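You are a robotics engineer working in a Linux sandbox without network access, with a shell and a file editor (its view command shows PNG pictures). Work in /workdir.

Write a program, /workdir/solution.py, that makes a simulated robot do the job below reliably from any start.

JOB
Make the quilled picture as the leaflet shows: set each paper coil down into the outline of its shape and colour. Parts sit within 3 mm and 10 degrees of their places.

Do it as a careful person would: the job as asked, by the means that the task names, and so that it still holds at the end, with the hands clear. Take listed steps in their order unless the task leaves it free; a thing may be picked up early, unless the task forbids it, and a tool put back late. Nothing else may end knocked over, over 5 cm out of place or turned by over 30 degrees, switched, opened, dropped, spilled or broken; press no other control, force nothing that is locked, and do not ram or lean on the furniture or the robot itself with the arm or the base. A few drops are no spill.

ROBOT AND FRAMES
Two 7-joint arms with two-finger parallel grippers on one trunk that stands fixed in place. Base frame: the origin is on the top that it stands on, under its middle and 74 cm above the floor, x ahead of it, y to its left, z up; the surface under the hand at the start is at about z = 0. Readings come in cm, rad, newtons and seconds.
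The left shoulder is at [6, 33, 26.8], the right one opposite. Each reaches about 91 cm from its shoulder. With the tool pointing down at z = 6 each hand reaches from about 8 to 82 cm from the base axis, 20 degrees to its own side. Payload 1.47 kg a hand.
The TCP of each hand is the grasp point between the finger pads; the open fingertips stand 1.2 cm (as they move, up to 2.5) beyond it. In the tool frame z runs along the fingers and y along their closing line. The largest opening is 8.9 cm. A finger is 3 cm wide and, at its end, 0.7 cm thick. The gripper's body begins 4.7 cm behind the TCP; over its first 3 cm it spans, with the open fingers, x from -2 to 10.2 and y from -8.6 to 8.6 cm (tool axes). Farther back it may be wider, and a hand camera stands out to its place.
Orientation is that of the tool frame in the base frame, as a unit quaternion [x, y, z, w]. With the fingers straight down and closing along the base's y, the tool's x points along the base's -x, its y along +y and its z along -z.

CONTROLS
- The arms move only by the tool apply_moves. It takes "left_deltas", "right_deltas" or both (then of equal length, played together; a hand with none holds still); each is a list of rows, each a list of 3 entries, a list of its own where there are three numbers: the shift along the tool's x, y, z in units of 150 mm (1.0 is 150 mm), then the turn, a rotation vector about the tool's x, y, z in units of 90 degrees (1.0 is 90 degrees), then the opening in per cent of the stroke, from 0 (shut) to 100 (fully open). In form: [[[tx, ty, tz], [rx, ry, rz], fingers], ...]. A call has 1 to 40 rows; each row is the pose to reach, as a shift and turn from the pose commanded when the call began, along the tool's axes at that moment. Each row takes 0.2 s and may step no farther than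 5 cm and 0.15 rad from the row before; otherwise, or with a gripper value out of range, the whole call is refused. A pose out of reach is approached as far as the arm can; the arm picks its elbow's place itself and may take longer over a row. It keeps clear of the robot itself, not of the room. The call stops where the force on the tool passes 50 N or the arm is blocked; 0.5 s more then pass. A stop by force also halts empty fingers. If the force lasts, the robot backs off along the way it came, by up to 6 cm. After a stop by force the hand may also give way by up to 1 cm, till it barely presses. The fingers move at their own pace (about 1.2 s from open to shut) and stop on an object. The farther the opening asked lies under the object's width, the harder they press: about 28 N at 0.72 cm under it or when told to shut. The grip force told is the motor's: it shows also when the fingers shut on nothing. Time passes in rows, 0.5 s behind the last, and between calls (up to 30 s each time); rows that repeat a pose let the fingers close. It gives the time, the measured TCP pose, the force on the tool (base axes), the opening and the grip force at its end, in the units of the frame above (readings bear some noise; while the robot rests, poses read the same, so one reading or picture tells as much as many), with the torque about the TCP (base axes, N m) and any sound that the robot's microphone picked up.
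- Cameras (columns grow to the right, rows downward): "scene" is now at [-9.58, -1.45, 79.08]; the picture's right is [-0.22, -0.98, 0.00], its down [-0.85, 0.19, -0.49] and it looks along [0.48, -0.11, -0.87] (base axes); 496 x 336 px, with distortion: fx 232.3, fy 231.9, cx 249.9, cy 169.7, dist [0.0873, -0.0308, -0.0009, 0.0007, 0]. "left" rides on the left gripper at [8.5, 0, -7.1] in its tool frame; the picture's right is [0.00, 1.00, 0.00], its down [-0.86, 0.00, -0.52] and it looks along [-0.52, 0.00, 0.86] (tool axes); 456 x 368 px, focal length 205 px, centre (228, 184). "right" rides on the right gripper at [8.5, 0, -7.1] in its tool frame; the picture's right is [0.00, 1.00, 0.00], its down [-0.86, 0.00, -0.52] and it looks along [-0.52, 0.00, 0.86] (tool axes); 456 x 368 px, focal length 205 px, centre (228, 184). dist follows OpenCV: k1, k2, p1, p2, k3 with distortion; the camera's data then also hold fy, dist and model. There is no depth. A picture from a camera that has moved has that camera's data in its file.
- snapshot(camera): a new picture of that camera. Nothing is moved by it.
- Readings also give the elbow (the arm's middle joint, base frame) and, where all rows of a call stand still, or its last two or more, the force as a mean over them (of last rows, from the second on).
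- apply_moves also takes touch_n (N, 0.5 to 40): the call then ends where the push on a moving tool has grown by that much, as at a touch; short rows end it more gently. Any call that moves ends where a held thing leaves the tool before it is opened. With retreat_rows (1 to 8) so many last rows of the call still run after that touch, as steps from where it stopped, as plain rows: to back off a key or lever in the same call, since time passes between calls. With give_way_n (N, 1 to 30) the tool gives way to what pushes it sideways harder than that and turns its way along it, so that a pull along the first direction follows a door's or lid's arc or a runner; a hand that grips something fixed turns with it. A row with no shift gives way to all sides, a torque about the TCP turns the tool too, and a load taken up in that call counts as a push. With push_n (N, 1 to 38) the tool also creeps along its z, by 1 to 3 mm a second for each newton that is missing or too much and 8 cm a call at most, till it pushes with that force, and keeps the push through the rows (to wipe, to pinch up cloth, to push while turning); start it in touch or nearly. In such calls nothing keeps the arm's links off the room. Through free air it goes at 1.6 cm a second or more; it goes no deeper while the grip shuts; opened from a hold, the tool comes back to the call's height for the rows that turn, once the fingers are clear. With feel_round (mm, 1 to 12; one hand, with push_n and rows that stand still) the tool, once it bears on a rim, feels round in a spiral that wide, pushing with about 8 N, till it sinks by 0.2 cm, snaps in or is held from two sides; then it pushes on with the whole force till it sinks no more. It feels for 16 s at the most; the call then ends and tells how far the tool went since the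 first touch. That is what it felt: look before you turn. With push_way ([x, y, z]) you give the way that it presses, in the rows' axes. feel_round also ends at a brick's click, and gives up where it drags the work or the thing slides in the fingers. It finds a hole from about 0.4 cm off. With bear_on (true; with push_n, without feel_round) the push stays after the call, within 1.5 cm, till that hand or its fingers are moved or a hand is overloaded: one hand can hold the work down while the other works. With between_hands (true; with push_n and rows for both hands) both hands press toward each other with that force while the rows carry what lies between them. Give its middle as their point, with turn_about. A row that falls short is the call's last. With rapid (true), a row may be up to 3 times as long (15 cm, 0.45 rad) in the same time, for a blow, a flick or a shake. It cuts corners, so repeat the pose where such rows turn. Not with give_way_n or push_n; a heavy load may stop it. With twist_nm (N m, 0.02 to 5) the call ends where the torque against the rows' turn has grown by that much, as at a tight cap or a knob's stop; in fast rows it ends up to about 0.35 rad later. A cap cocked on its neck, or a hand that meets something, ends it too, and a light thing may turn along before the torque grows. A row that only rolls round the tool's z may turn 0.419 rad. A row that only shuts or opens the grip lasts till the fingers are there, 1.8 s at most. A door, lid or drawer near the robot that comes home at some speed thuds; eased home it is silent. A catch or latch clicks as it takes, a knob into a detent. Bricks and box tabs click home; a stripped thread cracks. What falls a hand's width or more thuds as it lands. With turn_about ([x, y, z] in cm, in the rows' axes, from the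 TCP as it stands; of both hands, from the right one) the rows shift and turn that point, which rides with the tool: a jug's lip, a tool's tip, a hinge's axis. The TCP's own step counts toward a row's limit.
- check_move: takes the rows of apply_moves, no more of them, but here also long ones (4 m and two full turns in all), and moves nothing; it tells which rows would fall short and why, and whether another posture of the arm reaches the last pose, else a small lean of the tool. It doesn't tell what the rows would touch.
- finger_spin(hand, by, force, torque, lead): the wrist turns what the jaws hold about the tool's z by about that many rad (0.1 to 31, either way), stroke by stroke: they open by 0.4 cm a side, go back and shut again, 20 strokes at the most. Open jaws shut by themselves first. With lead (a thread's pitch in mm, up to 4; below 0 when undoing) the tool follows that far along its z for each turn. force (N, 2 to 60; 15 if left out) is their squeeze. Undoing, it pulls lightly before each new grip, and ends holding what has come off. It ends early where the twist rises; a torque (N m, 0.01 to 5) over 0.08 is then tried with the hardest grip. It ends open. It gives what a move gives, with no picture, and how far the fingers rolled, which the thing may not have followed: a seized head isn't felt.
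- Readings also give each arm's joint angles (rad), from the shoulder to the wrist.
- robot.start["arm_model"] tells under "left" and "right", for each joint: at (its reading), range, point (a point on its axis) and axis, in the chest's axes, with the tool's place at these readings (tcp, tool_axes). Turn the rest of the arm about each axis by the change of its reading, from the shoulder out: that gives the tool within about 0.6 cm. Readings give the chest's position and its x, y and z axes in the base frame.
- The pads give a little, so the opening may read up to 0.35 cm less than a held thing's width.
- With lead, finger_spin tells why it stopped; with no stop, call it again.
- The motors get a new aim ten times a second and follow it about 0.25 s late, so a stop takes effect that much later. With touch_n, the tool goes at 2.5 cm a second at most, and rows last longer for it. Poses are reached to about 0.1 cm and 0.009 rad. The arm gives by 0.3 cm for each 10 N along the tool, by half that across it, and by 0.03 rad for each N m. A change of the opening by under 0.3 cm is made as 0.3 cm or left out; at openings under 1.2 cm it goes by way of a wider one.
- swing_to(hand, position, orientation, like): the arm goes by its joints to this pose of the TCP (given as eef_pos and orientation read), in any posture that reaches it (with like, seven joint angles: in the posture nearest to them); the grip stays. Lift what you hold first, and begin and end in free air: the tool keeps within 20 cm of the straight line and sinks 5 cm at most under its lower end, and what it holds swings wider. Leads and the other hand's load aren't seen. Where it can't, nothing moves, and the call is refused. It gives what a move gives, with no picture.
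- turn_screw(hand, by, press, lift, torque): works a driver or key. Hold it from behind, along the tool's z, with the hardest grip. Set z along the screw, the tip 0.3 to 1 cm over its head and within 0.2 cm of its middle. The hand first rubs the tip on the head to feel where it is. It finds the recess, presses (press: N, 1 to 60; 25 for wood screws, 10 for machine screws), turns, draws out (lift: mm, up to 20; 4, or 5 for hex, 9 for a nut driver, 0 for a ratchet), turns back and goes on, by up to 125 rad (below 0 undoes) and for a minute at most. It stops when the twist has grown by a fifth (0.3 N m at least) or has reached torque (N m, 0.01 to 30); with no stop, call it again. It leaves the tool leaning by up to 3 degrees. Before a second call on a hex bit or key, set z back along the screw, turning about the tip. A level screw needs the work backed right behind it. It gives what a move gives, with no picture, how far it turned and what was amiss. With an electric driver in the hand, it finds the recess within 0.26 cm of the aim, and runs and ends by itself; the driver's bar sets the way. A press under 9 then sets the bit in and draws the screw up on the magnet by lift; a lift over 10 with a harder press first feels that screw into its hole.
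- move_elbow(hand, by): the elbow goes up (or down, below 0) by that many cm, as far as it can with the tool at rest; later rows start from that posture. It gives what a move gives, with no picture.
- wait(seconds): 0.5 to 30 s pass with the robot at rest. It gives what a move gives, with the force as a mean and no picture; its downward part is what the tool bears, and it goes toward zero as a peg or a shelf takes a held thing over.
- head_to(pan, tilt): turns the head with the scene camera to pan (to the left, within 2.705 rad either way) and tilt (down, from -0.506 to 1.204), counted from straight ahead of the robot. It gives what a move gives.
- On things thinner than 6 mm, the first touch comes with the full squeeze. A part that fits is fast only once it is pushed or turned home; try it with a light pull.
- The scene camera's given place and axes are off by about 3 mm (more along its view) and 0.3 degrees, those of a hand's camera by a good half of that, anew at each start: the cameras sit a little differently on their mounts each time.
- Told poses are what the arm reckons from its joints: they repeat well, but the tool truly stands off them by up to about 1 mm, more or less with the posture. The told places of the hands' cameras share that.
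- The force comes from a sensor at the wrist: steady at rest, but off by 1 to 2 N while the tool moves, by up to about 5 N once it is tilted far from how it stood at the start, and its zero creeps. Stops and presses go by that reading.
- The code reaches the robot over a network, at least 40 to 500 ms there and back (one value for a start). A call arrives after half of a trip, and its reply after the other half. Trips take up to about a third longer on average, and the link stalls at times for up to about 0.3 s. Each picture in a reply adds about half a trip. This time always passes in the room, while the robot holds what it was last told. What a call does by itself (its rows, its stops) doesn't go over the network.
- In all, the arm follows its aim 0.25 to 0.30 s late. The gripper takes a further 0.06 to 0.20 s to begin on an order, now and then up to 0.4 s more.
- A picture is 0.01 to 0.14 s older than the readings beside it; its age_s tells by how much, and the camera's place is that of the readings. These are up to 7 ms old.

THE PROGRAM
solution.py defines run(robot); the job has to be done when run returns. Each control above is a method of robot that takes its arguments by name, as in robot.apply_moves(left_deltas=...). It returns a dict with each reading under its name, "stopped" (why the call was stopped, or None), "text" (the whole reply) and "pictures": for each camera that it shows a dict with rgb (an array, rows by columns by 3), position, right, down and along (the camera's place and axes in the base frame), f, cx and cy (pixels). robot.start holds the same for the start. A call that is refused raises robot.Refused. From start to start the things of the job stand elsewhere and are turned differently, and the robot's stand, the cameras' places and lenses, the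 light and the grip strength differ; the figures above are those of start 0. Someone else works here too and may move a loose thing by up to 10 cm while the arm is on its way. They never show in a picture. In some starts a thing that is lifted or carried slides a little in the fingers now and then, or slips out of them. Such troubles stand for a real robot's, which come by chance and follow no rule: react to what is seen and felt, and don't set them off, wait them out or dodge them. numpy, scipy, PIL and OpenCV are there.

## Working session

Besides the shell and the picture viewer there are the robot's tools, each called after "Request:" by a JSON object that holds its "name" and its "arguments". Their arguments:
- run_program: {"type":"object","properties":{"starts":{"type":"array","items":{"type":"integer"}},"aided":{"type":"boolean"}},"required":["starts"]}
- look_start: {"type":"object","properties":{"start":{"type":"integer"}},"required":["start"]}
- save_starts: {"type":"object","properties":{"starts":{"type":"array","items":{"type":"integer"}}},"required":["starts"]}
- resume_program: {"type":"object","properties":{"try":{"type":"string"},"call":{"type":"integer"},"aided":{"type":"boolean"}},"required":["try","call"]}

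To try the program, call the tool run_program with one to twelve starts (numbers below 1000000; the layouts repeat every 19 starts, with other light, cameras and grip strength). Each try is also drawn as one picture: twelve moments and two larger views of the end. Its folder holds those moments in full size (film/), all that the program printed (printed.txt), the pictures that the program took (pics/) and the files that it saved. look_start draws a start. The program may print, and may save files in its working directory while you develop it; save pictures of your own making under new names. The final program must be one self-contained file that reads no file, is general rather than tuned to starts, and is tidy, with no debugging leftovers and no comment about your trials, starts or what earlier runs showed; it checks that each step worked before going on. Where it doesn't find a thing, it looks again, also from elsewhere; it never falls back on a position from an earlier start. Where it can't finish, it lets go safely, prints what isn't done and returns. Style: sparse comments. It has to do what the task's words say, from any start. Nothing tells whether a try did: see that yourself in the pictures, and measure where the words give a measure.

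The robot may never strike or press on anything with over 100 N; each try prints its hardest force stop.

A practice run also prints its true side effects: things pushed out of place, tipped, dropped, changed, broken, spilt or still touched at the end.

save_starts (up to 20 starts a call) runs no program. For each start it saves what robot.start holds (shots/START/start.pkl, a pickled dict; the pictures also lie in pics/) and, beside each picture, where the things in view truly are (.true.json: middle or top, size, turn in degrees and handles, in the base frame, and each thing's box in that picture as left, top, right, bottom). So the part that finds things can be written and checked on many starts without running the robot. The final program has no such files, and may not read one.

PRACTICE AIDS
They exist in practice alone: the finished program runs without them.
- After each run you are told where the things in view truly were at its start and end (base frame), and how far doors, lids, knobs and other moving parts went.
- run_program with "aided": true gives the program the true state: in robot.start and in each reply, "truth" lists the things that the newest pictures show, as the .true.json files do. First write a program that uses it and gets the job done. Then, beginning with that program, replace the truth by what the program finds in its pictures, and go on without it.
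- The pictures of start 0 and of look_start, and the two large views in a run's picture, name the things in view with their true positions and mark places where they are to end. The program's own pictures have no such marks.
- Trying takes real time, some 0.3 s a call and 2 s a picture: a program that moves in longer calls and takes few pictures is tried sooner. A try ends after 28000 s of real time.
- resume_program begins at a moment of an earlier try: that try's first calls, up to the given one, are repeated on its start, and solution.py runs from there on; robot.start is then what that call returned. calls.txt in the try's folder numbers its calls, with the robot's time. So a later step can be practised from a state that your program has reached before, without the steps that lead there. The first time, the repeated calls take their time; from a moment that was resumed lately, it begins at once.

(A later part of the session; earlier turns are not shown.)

```bash
cd /workdir && cat src/c_spot.py src/d_table.py
```

```text
GRAIN_CELL = 0.05


def resting_poses(colour, lying):
    """The ways in which a coil can rest on a level surface at z = 0."""
    form, length, width, _ = KINDS[colour]
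    pointed = form in ('petal', 'wing')
    if lying:
        slope = math.asin(width / (2 * length - width)) if pointed else 0.0
        rest = rigid((0, 0, width / 2), (0, -slope, 0)) @ rigid(turn=(np.pi / 2, 0, 0))
    else:
        rest = rigid((0, 0, COIL_HEIGHT / 2))
    span = 360 if pointed else 1 if form == 'round' and not lying else 180
    return [flat(0, 0, 0, math.radians(degrees)) @ rest for degrees in range(0, span, 15)]


def match_shape(view, colour, evidence, foot, poses):
    """Slides the coil's image in each pose over the evidence round a foot point; gives the pose that covers most."""
    centre = view.project(foot + (0, 0, COIL_HEIGHT / 2))
    scale = view.f / max(3.0, (foot - view.camera[:3, 3]) @ view.camera[:3, 2])
    half = int(scale * (0.5 * KINDS[colour].length + 1.3)) + 2
    slack = int(scale * 1.6) + 2
    corner = np.round(centre).astype(int) - half
    size = 2 * (half + slack) + 1
    patch = cv2.warpAffine(evidence, np.float32([[1, 0, slack - corner[0]], [0, 1, slack - corner[1]]]), (size, size))
    best = (None, -np.inf)
    for pose in poses:
        T = rigid(foot - np.r_[carry(pose, prism(colour).mean(0))[:2], 0]) @ pose
        template = view.paint(np.zeros((2 * half + 1,) * 2, np.float32), [carry(T, prism(colour))], corner)
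        _, score, _, place = cv2.minMaxLoc(cv2.matchTemplate(patch, template, cv2.TM_CCORR))
        if score > best[1]:
            T[:3, 3] = view.ground(view.project(T[:3, 3]) + np.array(place) - slack, T[2, 3])[0]
            best = (T, score)
    return best[0]


def coverage(view, colour, T, evidence, hidden):
    """Share of a coil's image that is in sight, and how much more its colour shows inside that image than round it."""
    inside = view.paint(np.zeros(hidden.shape, np.uint8), [carry(T, prism(colour))])
    area = cv2.contourArea(cv2.convexHull(view.project(carry(T, prism(colour))).astype(np.float32)))
    kernel = np.ones((3, 3), np.uint8)
    ring = (cv2.dilate(inside, kernel, iterations=4) > cv2.dilate(inside, kernel)) & (hidden == 0)
    core = (cv2.erode(inside, kernel) > 0) & (hidden == 0)
    if core.sum() < 4 or ring.sum() < 4:
        return 0.0, 0.0
    seen = min(1.0, (inside > hidden).sum() / area)
    return seen, float((evidence[core] > -0.3).mean() - (evidence[ring] > 0.4).mean())


def spot_coils(view, colour, hidden, floor):
    """Poses and scores of this colour's coils; floor gives the surface's height at a place, or None if none can lie there."""
    evidence = np.where(hidden > 0, 0, view.evidence(colour)).astype(np.float32)
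    blobs = cv2.morphologyEx((evidence > 0.35).astype(np.uint8), cv2.MORPH_OPEN, np.ones((2, 2), np.uint8))
    count, _, stats, centres = cv2.connectedComponentsWithStats(blobs)
    found, taken = [], np.zeros_like(hidden)
    for k in sorted(range(1, count), key=lambda k: -stats[k, cv2.CC_STAT_AREA])[:12]:
        foot = view.ground(centres[k], MAT_Z + COIL_HEIGHT / 2)[0]
        distance = np.linalg.norm(foot - view.camera[:3, 3])
        area = stats[k, cv2.CC_STAT_AREA] * (distance / view.f) ** 2
        if floor(foot) is None or taken[tuple(np.round(centres[k][::-1]).astype(int))] or not 0.7 < area < 40:
            continue
        z = floor(foot)
        foot = view.ground(centres[k], z + COIL_HEIGHT / 2)[0] - (0, 0, COIL_HEIGHT / 2)
        best = (None, 0.0)
        for lying in (False, True) if distance < 25 else (False,):
            T = match_shape(view, colour, evidence, foot, resting_poses(colour, lying))
            agree = 0.7
            if distance < 45:
                T, agree = fit_coil([view], colour, T, LEVEL, reaches=(3, 1.5, 1.5))
            seen, contrast = coverage(view, colour, T, evidence, hidden)
            score = min(seen / 0.6, 1.0) * contrast * (0.5 + 0.5 * agree) - 0.05 * lying
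            if score > best[1]:
                best = (T, score)
            if score > 0.9:
                break
        if best[1] > 0.45:
            found.append(best)
            view.paint(taken, [carry(best[0], prism(colour))])
    return found


def overlap(views, maps, solid):
    """The evidence summed over a solid's image in all the views."""
    total = 0.0
    for view, evidence in zip(views, maps):
        pixels = view.project(solid)
        (u0, v0), (u1, v1) = np.clip([pixels.min(0), pixels.max(0) + 2], 0, evidence.shape[::-1]).astype(int)
        if u1 > u0 and v1 > v0:
            patch = evidence[v0:v1, u0:u1]
            total += float((view.paint(np.zeros_like(patch), [solid], (u0, v0)) * patch).sum())
    return total


def locate_coil(views, maps, colour, around, floor):
    """The pose, tilted in any way, whose image best covers the evidence in several views; and how well, up to 1."""
    maps = [np.pad(evidence[1:-1, 1:-1], 1) for evidence in maps]
    steps = np.arange(-12, 12.1, 0.3)
    places = np.stack(np.meshgrid(around[0] + steps, around[1] + steps, np.arange(0.8, 5.5, 0.4)), -1)
    votes = sum(view.sample(view.project(places), cv2.blur(evidence, (13, 13))) for view, evidence in zip(views, maps))
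    centre = places[np.unravel_index(votes.argmax(), votes.shape)]
    ground = floor(centre)
    if ground is None or votes.max() < 0.2 * len(views):
        return None, 0.0
    middle = prism(colour).mean(0) * 0.5
    scale = sum(np.linalg.norm(centre - view.camera[:3, 3]) ** -2 * view.f ** 2 for view in views)

    def merit(T):
        solid = carry(T, prism(colour) - middle)
        return overlap(views, maps, solid) / scale - max(0.0, ground - solid[:, 2].min())

    def climb(T, count, reach):
        best = merit(T)
        for size in np.geomspace(reach, reach / 4, count):
            trial = nudged(T, size * random.normal(size=6) * (random.random(6) < 0.6))
            best, T = max((best, T), (merit(trial), trial), key=lambda option: option[0])
        return T
    random = np.random.default_rng(0)
    poses = [flat(*centre, spin) @ rigid(turn=(tilt, 0, 0)) @ flat(0, 0, 0, yaw - spin)
             for tilt in np.radians([0, 30, 60, 90]) for spin in np.radians(np.arange(0, 360 if tilt else 1, 30))
             for yaw in np.radians(np.arange(0, 1 if KINDS[colour].form == 'round' else 360, 30))]
    for keep, count, reach in ((24, 40, 0.3), (6, 150, 0.2), (2, 200, 0.08)):
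        poses = [climb(T, count, reach) for T in sorted(poses, key=merit)[-keep:]]
    T = max(poses, key=merit) @ rigid(-middle)
    if T[2, 2] < 0:
        T = T @ rigid(turn=(np.pi, 0, 0))
    solid = carry(T, prism(colour))
    return T, overlap(views, maps, solid) / max(1.0, overlap(views, [np.ones_like(m) for m in maps], solid))


def grain(view, colour, T, margin):
    """The fine lines on a coil's top face, drawn in the coil's frame and evened out against the light."""
    _, length, width, _ = KINDS[colour]
    middle = T @ rigid((contour(colour)[0][:, 0].max() - length / 2, 0, 0))
    top, _ = view.top_view(middle, (length / 2 + margin, width / 2 + margin), GRAIN_CELL, COIL_HEIGHT / 2)
    shade = np.log(top.sum(-1) + 0.08)
    lines = cv2.GaussianBlur(shade, (0, 0), 0.55) - cv2.GaussianBlur(shade, (0, 0), 1.1)
    return (lines / np.sqrt(cv2.GaussianBlur(lines ** 2, (0, 0), 4) + 0.01 ** 2)).astype(np.float32)


def displacement(before, after, colour, T):
    """How far a coil's top shows shifted from one picture to the next, and how well it is recognised there."""
    sample, field = grain(before, colour, T, 0.0), grain(after, colour, T, 0.8)
    ring = contour(colour, -0.05)[0][:, :2]
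    ring = (ring - (ring.min(0) + ring.max(0)) / 2) / GRAIN_CELL + (np.array(sample.shape[::-1]) - 1) / 2
    face = cv2.fillConvexPoly(np.zeros_like(sample), np.round(ring).astype(np.int32), 1)
    energy = cv2.matchTemplate(field ** 2, face, cv2.TM_CCORR) * (sample ** 2 * face).sum()
    match = cv2.matchTemplate(field, sample * face, cv2.TM_CCORR) / np.sqrt(np.maximum(energy, 1e-6))
    _, score, _, place = cv2.minMaxLoc(match)
    return GRAIN_CELL * (np.array(place) - (np.array(match.shape[::-1]) - 1) / 2), score
# ---------------------------------------------------------------- what lies where

class Coil:
    def __init__(self, colour, pose, distance=0.0, score=1.0):
        self.colour, self.pose, self.distance, self.score = colour, pose, distance, score
        self.examined, self.failed = False, []

    @property
    def solid(self):
        return carry(self.pose, prism(self.colour))


class Obstacle:
    """An upright convex block round some points."""

    def __init__(self, points, owner=None):
        ring = cv2.convexHull(points[:, :2].astype(np.float32))[:, 0].astype(float)
        ring = cv2.approxPolyDP(ring.astype(np.float32), 0.02, True)[:, 0].astype(float)
        sides = unit(np.roll(ring, -1, 0) - ring)
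        self.normals = np.c_[sides[:, 1], -sides[:, 0]]
        self.offsets = (self.normals * ring).sum(1)
        self.top, self.owner = points[:, 2].max(), owner

    def gap(self, points):
        """Least clearance of the points; heights are known better than places, so they count double."""
        beside = (points[:, :2] @ self.normals.T - self.offsets).max(1)
        return float(np.maximum(beside, 2 * (points[:, 2] - self.top)).min())


def border(size, width, z0, z1):
    x, y = np.array(size) / 2
    return [box(-x, -x + width, -y, y, z0, z1), box(x - width, x, -y, y, z0, z1),
            box(-x, x, -y, -y + width, z0, z1), box(-x, x, y - width, y, z0, z1)]


class Table:
    def __init__(self, board, tray):
        self.board, self.tray = board, tray
        self.coils, self.filled = [], set()

    def empty_outlines(self, colour):
        return [i for i, outline in enumerate(OUTLINES) if outline[0] == colour and i not in self.filled]

    def seated(self):
        return [Coil(OUTLINES[i][0], self.board @ seat(i)) for i in self.filled]

    def solids(self, but=None):
        return [coil.solid for coil in self.seated() + self.coils if coil is not but]

    def on_board(self, point, margin=0.0):
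        return bool((np.abs(carry(inverse(self.board), point)[:2]) < np.array(BOARD_SIZE) / 2 + margin).all())

    def in_tray(self, point, margin=0.0):
        return bool((np.abs(carry(inverse(self.tray), point)[:2]) < np.array(TRAY_SIZE) / 2 + margin).all())

    def floor(self, point):
        if self.overhang(np.array([[point[0], point[1], 0.0]])) > 0 or point[0] < -5 or not self.in_tray(point, 30):
            return None
        return CANVAS_Z if self.on_board(point) else MAT_Z if self.in_tray(point, 0.3) else 0.0

    def overhang(self, points):
        """How far the points reach into the space kept for the leaflet, which leans back behind the tray, or the wall."""
        x, y, z = carry(inverse(self.tray), points).T
        limit = np.minimum(TRAY_SIZE[0] / 2 + 2.4 + 0.47 * z + 2 * np.maximum(np.abs(y) - 30, 0), 32)
        return float((x - limit).max())

    def obstacles(self):
        x, y = np.array(BOARD_SIZE) / 2
        outer = np.array(TRAY_SIZE) + 2 * TRAY_RIM_WIDTH
        blocks = [Obstacle(carry(self.board, box(-x, x, -y, y, 0, RIM_Z))), Obstacle(box(-200, 200, -200, 200, -1, 0)),
                  Obstacle(carry(self.tray, box(-outer[0] / 2, outer[0] / 2, -outer[1] / 2, outer[1] / 2, 0, MAT_Z)))]
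        blocks += [Obstacle(carry(self.tray, b)) for b in border(outer, TRAY_RIM_WIDTH, 0, TRAY_RIM_Z)]
        return blocks + [Obstacle(coil.solid, coil) for coil in self.seated() + self.coils]

    def hollow(self, index, grow):
        ring = carry(self.board @ seat(index), contour(OUTLINES[index][0], grow)[0])
        return np.vstack([at_height(ring, CANVAS_Z), at_height(ring, RIM_Z)])

    def lookalikes(self, colour):
        """Parts of the picture itself that have a coil's colour."""
        parts = [coil.solid for coil in self.seated() if coil.colour == colour]
        parts += [self.hollow(i, 0.3) for i in self.empty_outlines(colour)]
        if colour in ('brown', 'orange', 'red'):
            parts += [carry(self.board, b) for b in border(np.add(BOARD_SIZE, 0.2), FRAME_WIDTH + 0.2, MAT_Z, RIM_Z + 0.1)]
        return parts

    def update(self, view, held=()):
        """Takes the loose coils of a picture into the list, and strikes those whose place it shows to be bare."""
        eye = view.camera[:3, 3]
        for colour in KINDS:
            if not self.empty_outlines(colour):
                self.coils = [coil for coil in self.coils if coil.colour != colour]
                continue
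            known = [coil.solid for coil in self.seated() + [coil for coil in self.coils if coil.examined]]
            hidden = view.cover(self.lookalikes(colour) + known + list(held), 1)
            unseen = [coil for coil in self.coils if coil.colour == colour and not coil.examined]
            for pose, score in spot_coils(view, colour, hidden, self.floor):
                distance = float(np.linalg.norm(pose[:3, 3] - eye))
                coil = min(unseen, key=lambda coil: apart(coil.pose, pose), default=None)
                if coil is None or apart(coil.pose, pose) > 2.5:
                    self.coils.append(Coil(colour, pose, distance, score))
                    continue
                unseen.remove(coil)
                better = distance / score ** 2 < 1.3 * coil.distance / coil.score ** 2
                if better or apart(coil.pose, pose) > 0.05 * distance / score:
                    coil.pose, coil.distance, coil.score = pose, distance, score
            for coil in unseen:
                if np.linalg.norm(coil.pose[:3, 3] - eye) < max(22.0, coil.distance):
                    others = view.cover(self.lookalikes(colour) + list(held) + self.solids(coil), 1)
                    seen, contrast = coverage(view, colour, coil.pose, view.evidence(colour), others)
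                    if seen > 0.6 and contrast < 0.3:
                        self.coils.remove(coil)

    def doubtful(self, coil):
        """Whether a close look has shown the coil other than standing plainly beside the board."""
        odd = coil.score < 0.68 or lean(coil.pose) > 0.1 or self.on_board(coil.pose[:3, 3])
        return odd and not coil.examined and coil.distance < 25

    def locate(self, views, colour, around):
        """Lists a coil that lies near a point, however it has come to rest; gives it, or None."""
        earlier = [coil for coil in self.coils
                   if coil.colour == colour and self.doubtful(coil) and apart(coil.pose, rigid(around)) < 12]
        self.coils = [coil for coil in self.coils if coil not in earlier]
        alike = self.lookalikes(colour) + [coil.solid for coil in self.coils if coil.colour == colour]
        maps = []
        for view in views:
            evidence = view.evidence(colour).astype(np.float32)
            evidence = np.where(view.cover(self.solids(), 0) > 0, np.maximum(evidence, 0), evidence)
            maps.append(np.where(view.cover(alike, 1) > 0, 0, evidence))
        pose, score = locate_coil(views, maps, colour, around, self.floor)
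        if score < 0.25:
            return None
        pose, agree = fit_coil(views, colour, pose, FREE, alike, reaches=(2, 1.5, 1.5))
        coil = Coil(colour, pose, 0.0, agree)
        coil.examined, coil.failed = True, sum((old.failed for old in earlier), [])
        self.coils.append(coil)
        return coil

    def missing(self, views):
        """Filled outlines over which the views show no coil standing."""
        empty = set()
        for index in self.filled:
            colour, rest = OUTLINES[index][0], self.board @ seat(index)
            others = [coil.solid for coil in self.seated() + self.coils if apart(coil.pose, rest) > 0.1]
            shown = np.concatenate([view.evidence(colour)[
                view.paint(np.zeros_like(view.hand), [carry(rest, prism(colour))])
                > view.cover(others + [self.hollow(index, 0.1)], 1)] for view in views])
            if len(shown) > 40 and (shown > 0.2).mean() < 0.35:
                empty.add(index)
        return empty
```

```bash
cd /workdir && cat src/e_hand.py src/f_plan.py
```

```text
# ---------------------------------------------------------------- the hands

STROKE = 8.87
TRAVEL_Z, SWING_Z = 7.8, 12.5
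UPPER_ARM, FOREARM, WRIST_OFFSET, WRIST_LENGTH = 29.77, 35.11, 7.6, 24.67
NEAREST_WRIST, FARTHEST_WRIST = 14.0, 63.3
WRIST_TURN = math.radians(152)
ELBOW_ROOM = 51.0
POINT_DOWN = np.diag([1.0, -1.0, -1.0, 1.0])


def tool_pose(position, yaw, tilt=(0, 0)):
    """The tool pointing down with its camera toward yaw, then tilted by a level rotation vector."""
    return rigid(position, (tilt[0], tilt[1], 0)) @ rigid(turn=(0, 0, yaw)) @ POINT_DOWN


def yaw_and_tilt(tool):
    axis = np.cross((0, 0, -1), tool[:3, 2])
    tilt = unit(axis) * math.atan2(np.linalg.norm(axis), -tool[2, 2])
    return heading(rigid(turn=-tilt) @ tool), tilt[:2]


def backed_off(tool):
    """The tool drawn back along its own axis to the travel height."""
    return tool @ rigid((0, 0, min(-2.0, (TRAVEL_Z - tool[2, 3]) / tool[2, 2])))


def line(start, end, step):
    shift, turn = np.split(twist(inverse(start) @ end), 2)
    count = max(1, math.ceil(np.linalg.norm(shift) / step), math.ceil(np.linalg.norm(turn) / 0.1))
    return [start @ rigid(shift * k / count, turn * k / count) for k in range(1, count + 1)]


def hand_corners(opening):
    """Outermost points of the camera, the finger links, the body, the wrist and the fingertips, in the tool frame."""
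    links, tips = 4.4 + opening / 2, 0.7 + opening / 2
    return np.vstack([box(7, 10.4, -2.2, 2.2, -4.5, -8), box(-2.2, 2.2, -links, links, -3.5, -8),
                      box(-4, 4, -5.5, 5.5, -7, -15), box(-6, 6, -6, 6, -20, -32), box(-1.5, 1.5, -tips, tips, 0, 2.5)])


def finger_points(opening):
    """Points over the end faces of both fingers and of their thicker roots, in the tool frame."""
    tip = fingertip(opening)
    across = [(0.0, tip), (0.35, tip), (0.7, tip), (1.0, tip - 1.5), (1.3, tip - 1.5), (2.6, tip - 3.2)]
    half = np.array([(x, opening / 2 + y, z) for x in np.linspace(-1.5, 1.5, 13) for y, z in across])
    return np.vstack([half, half * (1, -1, 1)])


class Hand:
    def __init__(self, robot, side, table):
        self.robot, self.side, self.table = robot, side, table
        self.sign = 1 if side == 'left' else -1
        self.shoulder = np.array([6.0, 33.0 * self.sign, 26.8])
        self.correction, self.white = np.eye(4), None
        self.bias = np.zeros(3)
        self.opening = STROKE
        self.hold, self.parked = None, False
        self.read(robot.start)

    def read(self, reply):
        self.pose = rigid(self.bias + reply[self.side + '_eef_pos'],
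                          Rotation.from_quat(reply[self.side + '_orientation']).as_rotvec())
        self.width, self.squeeze = reply[self.side + '_gripper_width'], reply[self.side + '_grip_force']
        self.joints = reply[self.side + '_joint angles']
        self.stopped = reply['stopped']

    def snapshot(self):
        return self.robot.snapshot(camera=self.side)['pictures'][self.side]

    def look(self):
        view = View(self.snapshot(), self.white, self.correction, self.width)
        self.bias += 0.4 * np.clip(view.tool[:3, 3] - self.pose[:3, 3], -0.2, 0.2)
        self.pose = view.tool
        return view

    def grips(self):
        return self.squeeze > 4 and self.width > self.opening + 0.1

    # ------------------------------------------------------------ where the arm can go

    def bearing(self, point):
        return math.atan2(point[1] - self.shoulder[1], point[0] - self.shoulder[0])

    def across(self, point):
        """How far a point lies from the tray's middle toward this hand's own side."""
        return self.sign * carry(inverse(self.table.tray), point)[1]

    def turn(self, tool):
        """The wrist's turn: zero where the camera stands on the side away from the shoulder."""
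        return wrap(yaw_and_tilt(tool)[0] - self.bearing(tool[:3, 3]))

    def wrist(self, tool):
        """The wrist joint's direction and distance from the arm's upright axis, and its height over the shoulder."""
        flange = tool[:3, 3] - WRIST_LENGTH * tool[:3, 2] - self.shoulder
        way = unit(flange * (1, 1, 0))
        slope = math.atan2(-tool[:3, 2] @ way, -tool[2, 2])
        return way, flange @ way - WRIST_OFFSET * math.cos(slope), flange[2] + WRIST_OFFSET * math.sin(slope)

    def stretch(self, tool):
        return math.hypot(*self.wrist(tool)[1:])

    def cramped(self, tool):
        """By how much the tool is so near the shoulder that the arm folds up or puts its elbow to the right-hand wall."""
        way, radius, height = self.wrist(tool)
        span = math.hypot(radius, height)
        bend = math.acos(np.clip((UPPER_ARM ** 2 + span ** 2 - FOREARM ** 2) / (2 * UPPER_ARM * span), -1, 1))
        elbow = self.shoulder + UPPER_ARM * math.sin(math.atan2(radius, height) - bend) * way
        return max(NEAREST_WRIST - radius, -self.sign * self.across(elbow) - ELBOW_ROOM)

    def reaches(self, tool, opening):
        corners = carry(tool, hand_corners(opening))
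        return (abs(self.turn(tool)) <= WRIST_TURN and corners[:-8, 2].min() > 4.0 and self.across(tool[:3, 3]) < 53
                and self.table.overhang(corners) <= 0 and self.stretch(tool) <= FARTHEST_WRIST
                and max(self.cramped(tool), self.cramped(backed_off(tool))) <= 0)

    def fitted(self, position, turn, tilt=(0, 0), tight=-1.5, room=0.7):
        """The tool at this place and wrist turn, moved out from the shoulder and back from the leaflet as needed."""
        corners = hand_corners(max(self.opening, self.width))
        for _ in range(8):
            bearing = self.bearing(position)
            pose = tool_pose(position, bearing + turn, tilt)
            out, back = np.clip([self.cramped(pose) - tight, self.table.overhang(carry(pose, corners)) + room], 0, 4)
            if max(out, back) < 0.01:
                break
            position = position + out * np.array([math.cos(bearing), math.sin(bearing), 0]) - back * self.table.tray[:3, 0]
        return pose

    def path(self, start, end):
        """Poses from start to end that unwind the wrist the right way and bend round the shoulder and the leaflet."""
        corners = hand_corners(max(self.opening, self.width))
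        ends = np.array([np.r_[T[:3, 3], self.turn(T), yaw_and_tilt(T)[1], self.cramped(T),
                               -self.table.overhang(carry(T, corners))] for T in (start, end)])
        poses = []
        for t in np.linspace(0, 1, 61):
            state = ends[0] + t * (ends[1] - ends[0])
            spare = min(1.0, 8 * t, 8 * (1 - t))
            poses.append(self.fitted(state[:3], state[3], state[4:6], max(state[6], 0) - 1.3 * spare,
                                     min(state[7], 0) + 0.7 * spare))
        return poses

    def could_travel(self, end, last):
        dense = self.path(raised(self.pose, max(0.0, TRAVEL_Z - self.pose[2, 3])), end)
        reply = self.robot.check_move(**{self.side + '_deltas': self.rows(dense[10::10] + [last])})
        return 'every row is in reach' in reply['text']

    # ------------------------------------------------------------ moving

    def rows(self, poses):
        back = inverse(self.pose)
        rows, last = [], np.zeros(3)
        for pose in poses:
            step = twist(back @ pose)
            other_way = step[3:] - 2 * np.pi * unit(step[3:])
            last = min(step[3:], other_way, key=lambda turn: np.linalg.norm(turn - last))
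            rows.append([(step[:3] / 15).tolist(), (last / (np.pi / 2)).tolist(), 100 * self.opening / STROKE])
        return rows

    def play(self, poses, **options):
        for k in range(0, len(poses), 40):
            self.read(self.robot.apply_moves(**{self.side + '_deltas': self.rows(poses[k:k + 40])}, **options))
            if self.stopped:
                break

    def slide(self, end, step=1.5):
        self.play(line(self.pose, end, step))

    def set_opening(self, opening):
        self.opening = float(np.clip(opening, 0, STROKE))
        self.play([self.pose])

    def route(self, end, quick):
        poses, start = [], self.pose
        if start[2, 3] < TRAVEL_Z - 0.3:
            start = raised(start, TRAVEL_Z - start[2, 3])
            poses = line(self.pose, start, 1.4) + [start]
        dense = self.path(start, end)
        steps = np.array([twist(inverse(a) @ b) for a, b in zip(dense, dense[1:])])
        effort = np.maximum(np.linalg.norm(steps[:, :3], axis=1) / 4.4,
                            np.linalg.norm(steps[:, 3:], axis=1) / (0.24 if quick else 0.135))
        done = np.r_[0, np.cumsum(effort + 1e-6)]
        ease = min(0.35, done[-1] / 3)
        marks = np.r_[np.linspace(ease, done[-1] - ease, math.ceil(done[-1] - 2 * ease) + 1), done[-1]]
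        for place in np.interp(marks, done, np.arange(len(dense))):
            k = min(int(place), len(steps) - 1)
            poses.append(dense[k] @ rigid(*np.split(steps[k] * (place - k), 2)))
        return poses

    def straighten(self):
        """Swings the elbow back over the line from shoulder to hand, from which it drifts as the hand moves about."""
        drifted = abs(self.joints[2]) > (0.8 if self.hold else 0.5) or abs(self.turn(self.pose)) > WRIST_TURN + 0.15
        rise = max(0.0, SWING_Z - self.pose[2, 3])
        if not drifted or lean(self.pose) > 0.1 or (rise and self.cramped(raised(self.pose, rise)) > 0):
            return
        if rise:
            self.slide(raised(self.pose, rise), 2.5)
        turn = float(np.clip(self.sign * self.joints[6], -2.3, 2.3))
        pose = self.fitted(self.pose[:3, 3], turn)
        like = [-self.sign * self.bearing(pose[:3, 3]), 0.0, 0.0, 2.4, 0.0, 0.8, self.sign * turn]
        with contextlib.suppress(self.robot.Refused):
            self.read(self.robot.swing_to(hand=self.side, position=pose[:3, 3].tolist(), like=like,
                                          orientation=Rotation.from_matrix(pose[:3, :3]).as_quat().tolist()))

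    def travel(self, end):
        """Rises clear of the coils and goes to a pose at or above the travel height; tells whether it got there."""
        self.straighten()
        quick = self.hold is None
        self.play(self.route(end, quick), rapid=quick)
        miss = twist(inverse(self.pose) @ end)
        return np.linalg.norm(miss[:3]) < 0.8 and np.linalg.norm(miss[3:]) < 0.06
# ---------------------------------------------------------------- choosing a grip

Grasp = namedtuple('Grasp', 'cost coil hand tool width opening hold')
Target = namedtuple('Target', 'cost outline rest')
RELEASE = 0.45
LEAST_GAP = 0.18
DETOUR_COST = 25.0
CROSSING = 14.0


def clearance(obstacles, tool, opening, but=None):
    points = carry(tool, finger_points(opening))
    return min(block.gap(points) for block in obstacles if but is None or block.owner is not but)


def tightness(gap):
    return 25 * max(0.0, 0.7 - gap) ** 2


def nearby(obstacles, point):
    return [block for block in obstacles if block.gap(np.array([[point[0], point[1], -9.0]])) < 7]


def travel_cost(hand, start, end):
    return max(apart(start, end) / 22, abs(hand.turn(start) - hand.turn(end)) / 0.8)


def leaning(direction, degrees):
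    return math.radians(degrees) * np.array([-math.sin(direction), math.cos(direction)])


def needed_lean(hand, point):
    """The least outward lean of the tool, in degrees, that keeps the wrist far enough from the arm's own base."""
    bearing = hand.bearing(point)
    for degrees in [0] + list(range(4, 40, 2)):
        tool = tool_pose(point, bearing, leaning(bearing, degrees)) @ rigid((0, 0, -2.4))
        if max(hand.cramped(tool), hand.cramped(backed_off(tool))) < (-0.8 if degrees else 0.0):
            break
    return degrees


def settled(hold):
    """A coil's pose in the tool frame once the flat pads have squared it up."""
    axis = hold[:3, 2]
    return nudged(hold, np.r_[0, 0, 0, np.cross(axis, unit(axis * (1, 0, 1)))])


def approaches(coil, hand):
    """Attitudes of the tool, at the coil's place, with their costs; a lying coil is taken with a face to the camera."""
    point = coil.pose[:3, 3]
    bearing, least = hand.bearing(point), needed_lean(hand, point)
    if lean(coil.pose) > 0.8:
        for yaw in math.atan2(coil.pose[1, 2], coil.pose[0, 2]) + np.array([0, np.pi]):
            for pitch in (14, 0):
                yield tool_pose(point, yaw, leaning(bearing, least) + leaning(yaw, pitch)), 3 * (pitch == 0)
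        return
    for extra in (0, 6, 12) if least else (0,):
        for degrees in range(0, 360, 15):
            askew = KINDS[coil.colour].form != 'round' and degrees % 180 != 0
            yaw = heading(coil.pose) + math.radians(degrees)
            yield tool_pose(point, yaw, leaning(bearing, least + extra)), 2 * askew + extra / 2


def grasps(coil, hand):
    """Ways for the hand to take a coil by its upper part, with the jaws on opposite sides."""
    lying = lean(coil.pose) > 0.8
    girth = carry(coil.pose, at_height(contour(coil.colour)[0], 0 if lying else COIL_HEIGHT / 2))
    shifts = {0.7: 0, 0: 3, -0.7: 6} if lying else {0: 0, 0.5: 0.6, -0.5: 0.6, 0.95: 2.5, -0.95: 2.5}
    depths = {0.45: 0, 0.15: 5, -0.1: 10} if lying else {0.8: 0, 0.42: 5}
    for axes, cost in approaches(coil, hand):
        ring = carry(inverse(axes), girth)
        one, other = ring[ring[:, 1].argmin()], ring[ring[:, 1].argmax()]
        width = other[1] - one[1]
        if abs(other[0] - one[0]) > 0.2 * width:
            continue
        roll = abs(axes[:3, 1] @ coil.pose[:3, 2])
        cost += 40 * roll + 8 * (width > KINDS[coil.colour].width + 0.4) + 4 * max(0.0, abs(hand.turn(axes)) - 2.2)
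        for shift, depth, spare in itertools.product(shifts, depths, (1.1, 0.6)):
            centre = (one + other) / 2 + (shift, 0, 0)
            centre[2] = max(one[2], other[2]) + depth - fingertip(width)
            tool = axes @ rigid(centre)
            repeats = sum(apart(tool, old) < 1 and abs(wrap(heading(tool) - heading(old))) < 0.4 for old in coil.failed)
            yield Grasp(cost + shifts[shift] + depths[depth] + 2.5 * (spare < 1) + 12 * repeats, coil, hand, tool, width,
                        width + spare + 2 * abs(depth) * roll, settled(inverse(tool) @ coil.pose))


def twins(colour):
    """Turns about its own axis after which a coil looks the same."""
    step = {'round': 20, 'leaf': 180, 'oval': 180}.get(KINDS[colour].form, 360)
    return [flat(0, 0, 0, math.radians(degrees)) for degrees in range(0, 360, step)]


def setting_poses(hold, opening):
    """Tool poses that put the held coil on the mat over the origin: upright first, then less and less so."""
    axis = hold.pose[:3, 2] * np.sign(hold.pose[:3, 2] @ (0.5, 0, -1))
    needed = math.acos(min(1.0, -axis[2]))
    for angle in [min(needed, 0.92)] + [angle for angle in (0.8, 0.65, 0.45, 0.25, 0.0) if angle < needed]:
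        attitude = POINT_DOWN @ rigid(turn=angle * unit(np.cross(axis, (0, 0, -1))))
        bottom = carry(attitude, hold.solid)[:, 2].min()
        lowest = min(bottom, carry(attitude, finger_points(opening))[:, 2].min() - 0.1)
        if bottom - lowest < 0.8 or angle == 0:
            yield rigid(np.r_[-carry(attitude, hold.pose[:3, 3])[:2], MAT_Z - lowest]) @ attitude


class Planner:
    """Weighs grips and outlines against each other for the table as it lies now; costs are roughly seconds."""

    def __init__(self, table):
        self.table = table
        self.obstacles = table.obstacles()
        self.round_outline = {}

    def target(self, hand, colour, hold, width, start):
        """The best empty outline for a coil held like this, or None."""
        options = []
        for index in self.table.empty_outlines(colour):
            rest = self.table.board @ seat(index)
            for twin in twins(colour):
                tool = rest @ twin @ inverse(hold)
                cost = travel_cost(hand, start, tool) + 4 * max(0.0, abs(hand.turn(tool)) - 2.2)
                options.append((cost + 0.5 * max(0.0, hand.stretch(tool) - 56), index, twin, tool))
        best = None
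        for cost, index, twin, tool in sorted(options, key=lambda option: option[0]):
            if best and cost >= best.cost:
                break
            if not hand.reaches(tool, width + RELEASE):
                continue
            if index not in self.round_outline:
                self.round_outline[index] = nearby(self.obstacles, tool[:3, 3])
            blocks = self.round_outline[index]
            gap = min(clearance(blocks, tool, width), clearance(blocks, tool, width + RELEASE))
            beside = [block for block in blocks if block.owner]
            cost += tightness(clearance(beside, tool, width + RELEASE)) if beside else 0
            if gap > LEAST_GAP and (not best or cost < best.cost):
                best = Target(cost, index, seat(index) @ twin)
        return best

    def grasp(self, coils, hands, barred=()):
        """The best grip on any of the coils, and whether it also serves to set the coil into an outline."""
        options = []
        for coil in coils:
            blocks = nearby(self.obstacles, coil.pose[:3, 3])
            for hand in hands:
                if hand.across(coil.pose[:3, 3]) > -CROSSING:
                    options += [(g.cost + 3 * hand.parked + 0.6 * travel_cost(hand, hand.pose, g.tool), g, blocks)
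                                for g in grasps(coil, hand)]
        best = (np.inf, None, False)
        for cost, g, blocks in sorted(options, key=lambda option: option[0]):
            if cost + 1 >= best[0]:
                break
            if any(apart(g.tool, T) < 2 and np.abs(g.tool - T)[:3, :3].max() < 0.08 for T in barred):
                continue
            gap = min(clearance(blocks, g.tool, opening, g.coil) for opening in (g.width, g.opening))
            if gap > LEAST_GAP and g.hand.reaches(g.tool, g.opening):
                plain = lean(g.tool) < 0.02 and not g.coil.examined
                target = plain and self.target(g.hand, g.coil.colour, g.hold, g.width, g.tool)
                cost += tightness(gap) + (target.cost if target else DETOUR_COST)
                best = min(best, (cost, g, bool(target)), key=lambda option: option[0])
        return best[1:]

    def free_places(self, hand):
        blocks = [block for block in self.obstacles if block.top > MAT_Z + 0.1]
        options = []
        for x, y in itertools.product(np.arange(-11, 11.1, 1.5), np.arange(-36, 36.1, 1.5)):
            point = carry(self.table.tray, (x, y, 0))
            room = min(block.gap(point[None] - (0, 0, 9)) for block in blocks)
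            if room > 3.3 and hand.sign * y > -CROSSING:
                cost = apart(rigid(point), hand.pose) / 20 + 1.5 * max(0.0, 5 - room) + max(0.0, abs(y) - 22) / 8
                options.append((cost, point))
        return [point for _, point in sorted(options, key=lambda option: option[0])]

    def spot(self, hand, hands):
        """A tool pose that stands the held coil on a free part of the mat, handy for the next grip; or None."""
        hold, places = hand.hold, self.free_places(hand)
        for setting in setting_poses(hold, hand.width + 1):
            options = []
            for point in places:
                tools = [flat(*point, math.radians(degrees)) @ setting for degrees in range(0, 360, 30)]
                for tool in sorted(tools, key=lambda tool: abs(hand.turn(tool) - 0.6 * hand.turn(hand.pose))):
                    inward = tool[:3, 2] @ hand.wrist(tool)[0]
                    if inward < 0.35 - 0.9 * (lean(tool) > 0.6) and hand.reaches(tool, hand.width + 1):
                        options.append(tool)
                        handy = self.grasp([Coil(hold.colour, standing(tool @ hold.pose))], hands)[1]
                        if handy and hand.cramped(backed_off(tool)) < -1.5:
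                            return tool
                if len(options) > 100:
                    break
            if options:
                return options[0]
        return None


def standing(T):
    return flat(T[0, 3], T[1, 3], MAT_Z + COIL_HEIGHT / 2, heading(T))
```

```bash
cd /workdir && cat src/g_job.py
```

```text
# ---------------------------------------------------------------- the job

# Places to look from: x and y in the tray's frame, height, and the direction in which the camera stands out (degrees).
VIEWPOINTS = ((0, 22, 15, 90), (9, 10, 14, 180), (-8, 24, 16, 0), (-13, 8, 16, 0), (0, 0, 13, 90), (-6, 40, 18, 0),
              (4, 38, 16, -90), (10, 26, 16, 180))
PARKING = (3, 38, 15, 90)
HEAD_POSES = ((0.0, 1.05), (0.45, 1.0), (-0.45, 1.0), (0.0, 0.75))
IN_HAND = (0.15, 0.05, 0.02, 1e-4, 1e-4, 0.08)
TILTED = (0.15, 0.1, 0.2, 0.03, 0.1, 0.15)
NUDGES = ((0, 0), (-0.07, 0), (0, 0.07), (0, -0.07), (0.07, 0))


class Stuck(Exception):
    pass


class Hold:
    """A coil between the fingers: its pose in the tool frame, whether that is exact, and its latest picture."""

    def __init__(self, colour, pose, exact, view):
        self.colour, self.pose, self.exact, self.view = colour, pose, exact, view
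        self.solid = carry(pose, prism(colour))

    def slid(self, view, least_match):
        before, self.view = self.view, view.from_tool()
        shift, match = displacement(before, self.view, self.colour, self.pose)
        return np.abs(shift).max() > 0.07 or match < least_match


class Job:
    def __init__(self, robot):
        self.robot = robot
        self.table = Table(None, None)
        self.hands = [Hand(robot, side, self.table) for side in ('left', 'right')]
        self.misses = Counter()

    def over_tray(self, hand, x, y, z, yaw):
        """A tool pose given in the tray's frame, mirrored for the right hand."""
        position = carry(self.table.tray, (x, hand.sign * y, z))
        return hand.fitted(position, np.clip(wrap(hand.sign * math.radians(yaw) - hand.bearing(position)), -2.4, 2.4))

    def park(self, hand):
        for _ in range(3):
            if hand.parked:
                return
            hand.parked = hand.travel(self.over_tray(hand, *PARKING))
        if not hand.parked:
            raise Stuck(f'the {hand.side} hand does not get out of the way')

    def make_room(self, hand):
        """Only one hand at a time works over the tray."""
        self.park(self.hands[hand is self.hands[0]])
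        hand.parked = False

    def hand_for(self, point):
        return max(self.hands, key=lambda hand: hand.across(point) + 2 * CROSSING * (not hand.parked))

    # ------------------------------------------------------------ finding things

    def find_board(self):
        picture = self.robot.start['pictures']['scene']
        for pan, tilt in HEAD_POSES + ((None, None),):
            view = View(picture, np.median(picture['rgb']))
            board, _ = search_board(view, (33, 0), 28, 0.35, np.radians(np.arange(0, 360, 5)))
            board, match = search_board(view, board[:2, 3], 1.5, 0.2, fan(board, 4, 1))
            white = canvas_white(view, board)
            if match > 0.4 and white is not None:
                self.table.board, self.table.tray = board, search_tray(View(picture, white), board)
                return
            if pan is not None:
                self.robot.head_to(pan=pan, tilt=tilt)
                picture = self.robot.snapshot(camera='scene')['pictures']['scene']
        raise Stuck('the board is not in sight')

    def calibrate(self, hand):
        """Learns the hand camera's colours and true place from pictures of the board all round."""
        shots = []
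        turns = np.radians([-135, -45, 45, 135]) * (-1 if hand.turn(hand.pose) > 0 else 1)
        for turn in np.r_[turns, turns[::-1] * 0.8, turns * 0.6]:
            hand.travel(hand.fitted(self.table.board[:3, 3] + (0, 0, 9.5), turn))
            picture = hand.snapshot()
            view = View(picture, np.median(picture['rgb']), opening=hand.width)
            board = track_board(view, self.table.board)
            white = canvas_white(view, board)
            if white is None:
                continue
            view = View(picture, white, opening=hand.width)
            board, agree = fit_board(view, board)
            if agree > 0.4:
                self.table.board = level(board)
                shots = [shot for shot in shots if apart(shot[3], board) < 1.2] + [(picture, white, view, board)]
            if len(shots) == 4:
                pictures, whites, views, boards = zip(*shots)
                hand.white = np.median(whites, 0)
                hand.correction, self.table.board = fit_mount(views, boards)
                return [View(picture, hand.white, hand.correction, hand.width) for picture in pictures]
        raise Stuck(f'the {hand.side} camera does not make out the board')

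    def prepare(self):
        self.find_board()
        views = []
        for hand in self.hands:
            hand.opening = 3.0
        for hand in self.hands:
            self.make_room(hand)
            views += self.calibrate(hand)
            hand.travel(self.over_tray(hand, *VIEWPOINTS[0]))
            views.append(hand.look())
            self.park(hand)
            views.append(hand.look())
        self.table.tray = fit_tray(views, self.table.tray)
        for view in views:
            self.table.update(view)

    def see_board(self, hand, view):
        """The board's exact pose in a picture taken over it, or None; follows the board if it has been moved."""
        table = self.table
        held = [carry(view.tool, hand.hold.solid)] if hand.hold else []
        board, agree = fit_board(view, table.board, table.solids() + held)
        if agree < 0.4 and table.on_board(view.tool[:3, 3]):
            before, table.board = table.board, track_board(view, table.board)
            board, agree = fit_board(view, table.board, table.solids() + held)
            table.board = before
        if agree < 0.4:
            return None
        table.board = level(board)
        return board

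    def look(self, hand):
        view = hand.look()
        self.see_board(hand, view)
        self.table.update(view, [carry(view.tool, hand.hold.solid)] if hand.hold else [])
        return view

    def look_round(self, hand, point, height):
        """Three pictures of a place from different sides."""
        self.make_room(hand)
        hand.opening, views = 7.0, []
        for turn in np.array([-1.7, 0, 1.7]) * (-1 if hand.turn(hand.pose) > 0 else 1):
            hand.travel(hand.fitted(np.r_[point[:2], height], turn))
            views.append(self.look(hand))
        return views

    def examine(self, colour, point):
        """Finds out how a coil lies that is not standing plainly on the mat, somewhere near a point."""
        for _ in range(3):
            coil = self.table.locate(self.look_round(self.hand_for(point), point, 9.5), colour, point)
            if coil is None or apart(coil.pose, rigid(point)) < 4:
                return
            coil.examined, coil.score, point = False, 0.0, coil.pose[:3, 3]

    def wanted(self, colours):
        """Loose coils to take next: any that lie on the board come before those of these colours."""
        coils = [coil for coil in self.table.coils if len(coil.failed) < 6]
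        return ([coil for coil in coils if self.table.on_board(coil.pose[:3, 3]) and coil.distance < 25]
                or [coil for coil in coils if coil.colour in colours])

    def search(self, colours):
        for hand in sorted(self.hands, key=lambda hand: hand.parked):
            self.make_room(hand)
            hand.opening = 6.0
            for viewpoint in VIEWPOINTS:
                hand.travel(self.over_tray(hand, *viewpoint))
                self.look(hand)
                if self.wanted(colours):
                    return
        for colour, x in itertools.product(colours, (-6, 6)):
            if not self.wanted(colours):
                self.examine(colour, carry(self.table.board, (x, 0, 0)))

    # ------------------------------------------------------------ picking

    def choose(self, coils, barred):
        """The best grip that the arm can reach without meeting the robot itself."""
        planner = Planner(self.table)
        for _ in range(40):
            grasp = planner.grasp(coils, self.hands, barred)[0]
            if grasp is None:
                break
            self.make_room(grasp.hand)
            nearest = min(apart(grasp.tool, rigid(hand.shoulder)) for hand in self.hands)
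            if (lean(grasp.tool) < 0.02 and nearest > 25) or grasp.hand.could_travel(backed_off(grasp.tool), grasp.tool):
                return grasp
            barred.append(grasp.tool)
        return None

    def pick(self, colours):
        """Takes up a loose coil; gives the hand that holds it, or None."""
        table, barred, seen = self.table, [], None
        for _ in range(16):
            if not self.wanted(colours):
                self.search(colours)
            coils = self.wanted(colours)
            if not coils:
                return None
            doubtful = [coil for coil in coils if table.doubtful(coil)]
            if doubtful:
                self.examine(doubtful[0].colour, doubtful[0].pose[:3, 3])
                continue
            grasp = self.choose(coils, barred)
            if grasp is None:
                coil = coils[0]
                coil.failed += [coil.pose] * 2
                coil.examined, coil.distance, coil.score = False, 0.0, 0.0
                continue
            hand, coil, above = grasp.hand, grasp.coil, backed_off(grasp.tool)
            offset = twist(inverse(hand.pose) @ above)
            hand.opening = grasp.opening
            if seen == (hand, coil) and np.linalg.norm(offset[:3]) < 1.3 and np.linalg.norm(offset[3:]) < 0.3:
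                if self.grip(grasp):
                    return hand
                coil.failed.append(grasp.tool)
                coil.examined = False
            if not hand.travel(above):
                barred.append(grasp.tool)
            before = coil.pose
            self.look(hand)
            seen = (hand, coil) if coil.examined or coil.pose is not before else None
            if not seen:
                coil.distance, coil.score = 0.0, 0.0
        return None

    def grip(self, grasp):
        hand, coil = grasp.hand, grasp.coil
        above, near = backed_off(grasp.tool), grasp.tool @ rigid((0, 0, -1.4))
        hand.play(line(hand.pose, above, 0.7) + line(above, near, 1.5) + line(near, grasp.tool, 0.5), touch_n=6)
        if np.linalg.norm(hand.pose[:3, 3] - grasp.tool[:3, 3]) < 0.35:
            hand.set_opening(grasp.width - 0.4)
            if coil.examined and not hand.grips():
                hand.set_opening(grasp.width - 0.9)
            if hand.grips():
                view = hand.look().from_tool()
                guess = settled(inverse(hand.pose) @ coil.pose)
                guess[1, 3] = grasp.hold[1, 3]
                plain = lean(hand.pose) < 0.03 and not coil.examined
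                pose, agree = fit_coil([view], coil.colour, guess, IN_HAND if plain else TILTED, reaches=(3, 1.5, 1.5))
                hand.hold = Hold(coil.colour, pose, plain and agree > 0.45 and abs(hand.width - grasp.width) < 0.2, view)
                self.table.coils.remove(coil)
                return True
            hand.set_opening(grasp.opening)
        hand.slide(backed_off(hand.pose))
        return False

    # ------------------------------------------------------------ putting down

    def still_holds(self, hand):
        """If the coil has left the fingers, looks for it where it fell."""
        if hand.grips():
            return True
        colour, hand.hold = hand.hold.colour, None
        self.examine(colour, hand.pose[:3, 3])
        return False

    def let_go(self, hand, spare):
        hand.set_opening(hand.width + spare)
        hand.hold = None
        near = hand.pose @ rigid((0, 0, -1.0))
        hand.play(line(hand.pose, near, 0.5) + line(near, backed_off(hand.pose), 1.5))

    def place(self, hand):
        """Sets the held coil into an outline; where that can't be done from this grip, stands it on the mat."""
        table, hold = self.table, hand.hold
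        for _ in range(7):
            target = hold.exact and Planner(table).target(hand, hold.colour, hold.pose, hand.width, hand.pose)
            if not target:
                break
            hand.travel(raised(table.board @ target.rest @ inverse(hold.pose), 2.4))
            if not self.still_holds(hand):
                return
            view = hand.look()
            if hold.slid(view, 0.25):
                break
            board = self.see_board(hand, view)
            if board is None or apart(board @ target.rest, view.tool @ hold.pose) > 1.0:
                continue
            rest = level(board) @ target.rest
            rest[:3, 3] = (board @ target.rest)[:3, 3]
            nudge = carry(board @ seat(target.outline), NUDGES[self.misses[target.outline] % len(NUDGES)] + (0,))
            down = self.insert(hand, rigid(nudge - rest[:3, 3]) @ rest @ inverse(hold.pose))
            if down and self.seated(hand, target):
                self.let_go(hand, RELEASE)
                table.filled.add(target.outline)
                return
            self.misses[target.outline] += 1
            hand.slide(raised(hand.pose, 1.2), 0.6)
            if down:
                break
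        self.set_down(hand)

    def insert(self, hand, goal):
        """Lowers the coil into the outline; tells whether it went all the way down."""
        high, low, rim = raised(goal, hand.pose[2, 3] - goal[2, 3]), raised(goal, 1.0), raised(goal, 0.8)
        hand.play(line(hand.pose, high, 0.5) + line(high, low, 0.5), touch_n=5)
        if not hand.stopped:
            hand.play([low, rim] + line(rim, raised(goal, -0.15), 0.12), touch_n=4)
        return hand.pose[2, 3] - goal[2, 3] < 0.22 and hand.grips()

    def seated(self, hand, target):
        """Whether the coil has come down inside its outline without tipping or sliding in the fingers."""
        view = hand.look()
        self.see_board(hand, view)
        inside = apart(self.table.board @ target.rest, view.tool @ hand.hold.pose) < 0.3
        return not hand.hold.slid(view, 0.5) and inside

    def set_down(self, hand):
        table, hold = self.table, hand.hold
        for _ in range(3):
            if not self.still_holds(hand):
                return
            goal = Planner(table).spot(hand, self.hands)
            if goal is None:
                raise Stuck('the mat has no free place')
            rest = standing(goal @ hold.pose)
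            arrived = hand.travel(raised(goal, max(4.0, TRAVEL_Z - goal[2, 3])))
            if not self.still_holds(hand):
                return
            self.look(hand)
            if arrived and all(apart(coil.pose, rest) > 4.0 for coil in table.coils):
                break
        near = raised(goal, 1.6)
        hand.play(line(hand.pose, near, 1.2) + line(near, raised(goal, -0.5), 0.17), touch_n=4)
        self.let_go(hand, 1.0)
        table.coils.append(Coil(hold.colour, rest, 30.0))

    # ------------------------------------------------------------ the whole picture

    def do_step(self, step):
        for _ in range(6 + 4 * sum(len(self.table.empty_outlines(colour)) for colour in step)):
            colours = [colour for colour in step if self.table.empty_outlines(colour)]
            hand = colours and self.pick(colours)
            if not hand:
                return
            if hand.hold.colour in colours:
                self.place(hand)
            else:
                self.set_down(hand)

    def inspect(self):
        """Looks the picture over; outlines that have lost their coil count as empty again."""
        centre = self.table.board[:3, 3]
        self.table.filled -= self.table.missing(self.look_round(self.hand_for(centre), centre, 12.0))

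    def make_picture(self):
        self.prepare()
        for _ in range(3):
            for step in LEAFLET_STEPS:
                self.do_step(step)
            self.inspect()
            if len(self.table.filled) == len(OUTLINES):
                return
            for coil in self.table.coils:
                coil.failed = coil.failed[-2:]

    def clear_hands(self):
        for hand in sorted(self.hands, key=lambda hand: hand.hold is None):
            if hand.hold:
                try:
                    self.set_down(hand)
                except (Stuck, self.robot.Refused):
                    hand.play(line(hand.pose, raised(hand.pose, 3.0 - hand.pose[2, 3]), 0.4), touch_n=4)
                    self.let_go(hand, 1.0)
            if self.table.tray is not None:
                with contextlib.suppress(Stuck, self.robot.Refused):
                    self.park(hand)


def run(robot):
    job = Job(robot)
    try:
        job.make_picture()
    except (Stuck, robot.Refused) as reason:
        print('Stopped early:', reason)
    finally:
        job.clear_hands()
    empty = [OUTLINES[i][0] for i in range(len(OUTLINES)) if i not in job.table.filled]
    print('Not done, these outlines are still empty: ' + ', '.join(empty) if empty else 'All coils sit in their outlines.')
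```

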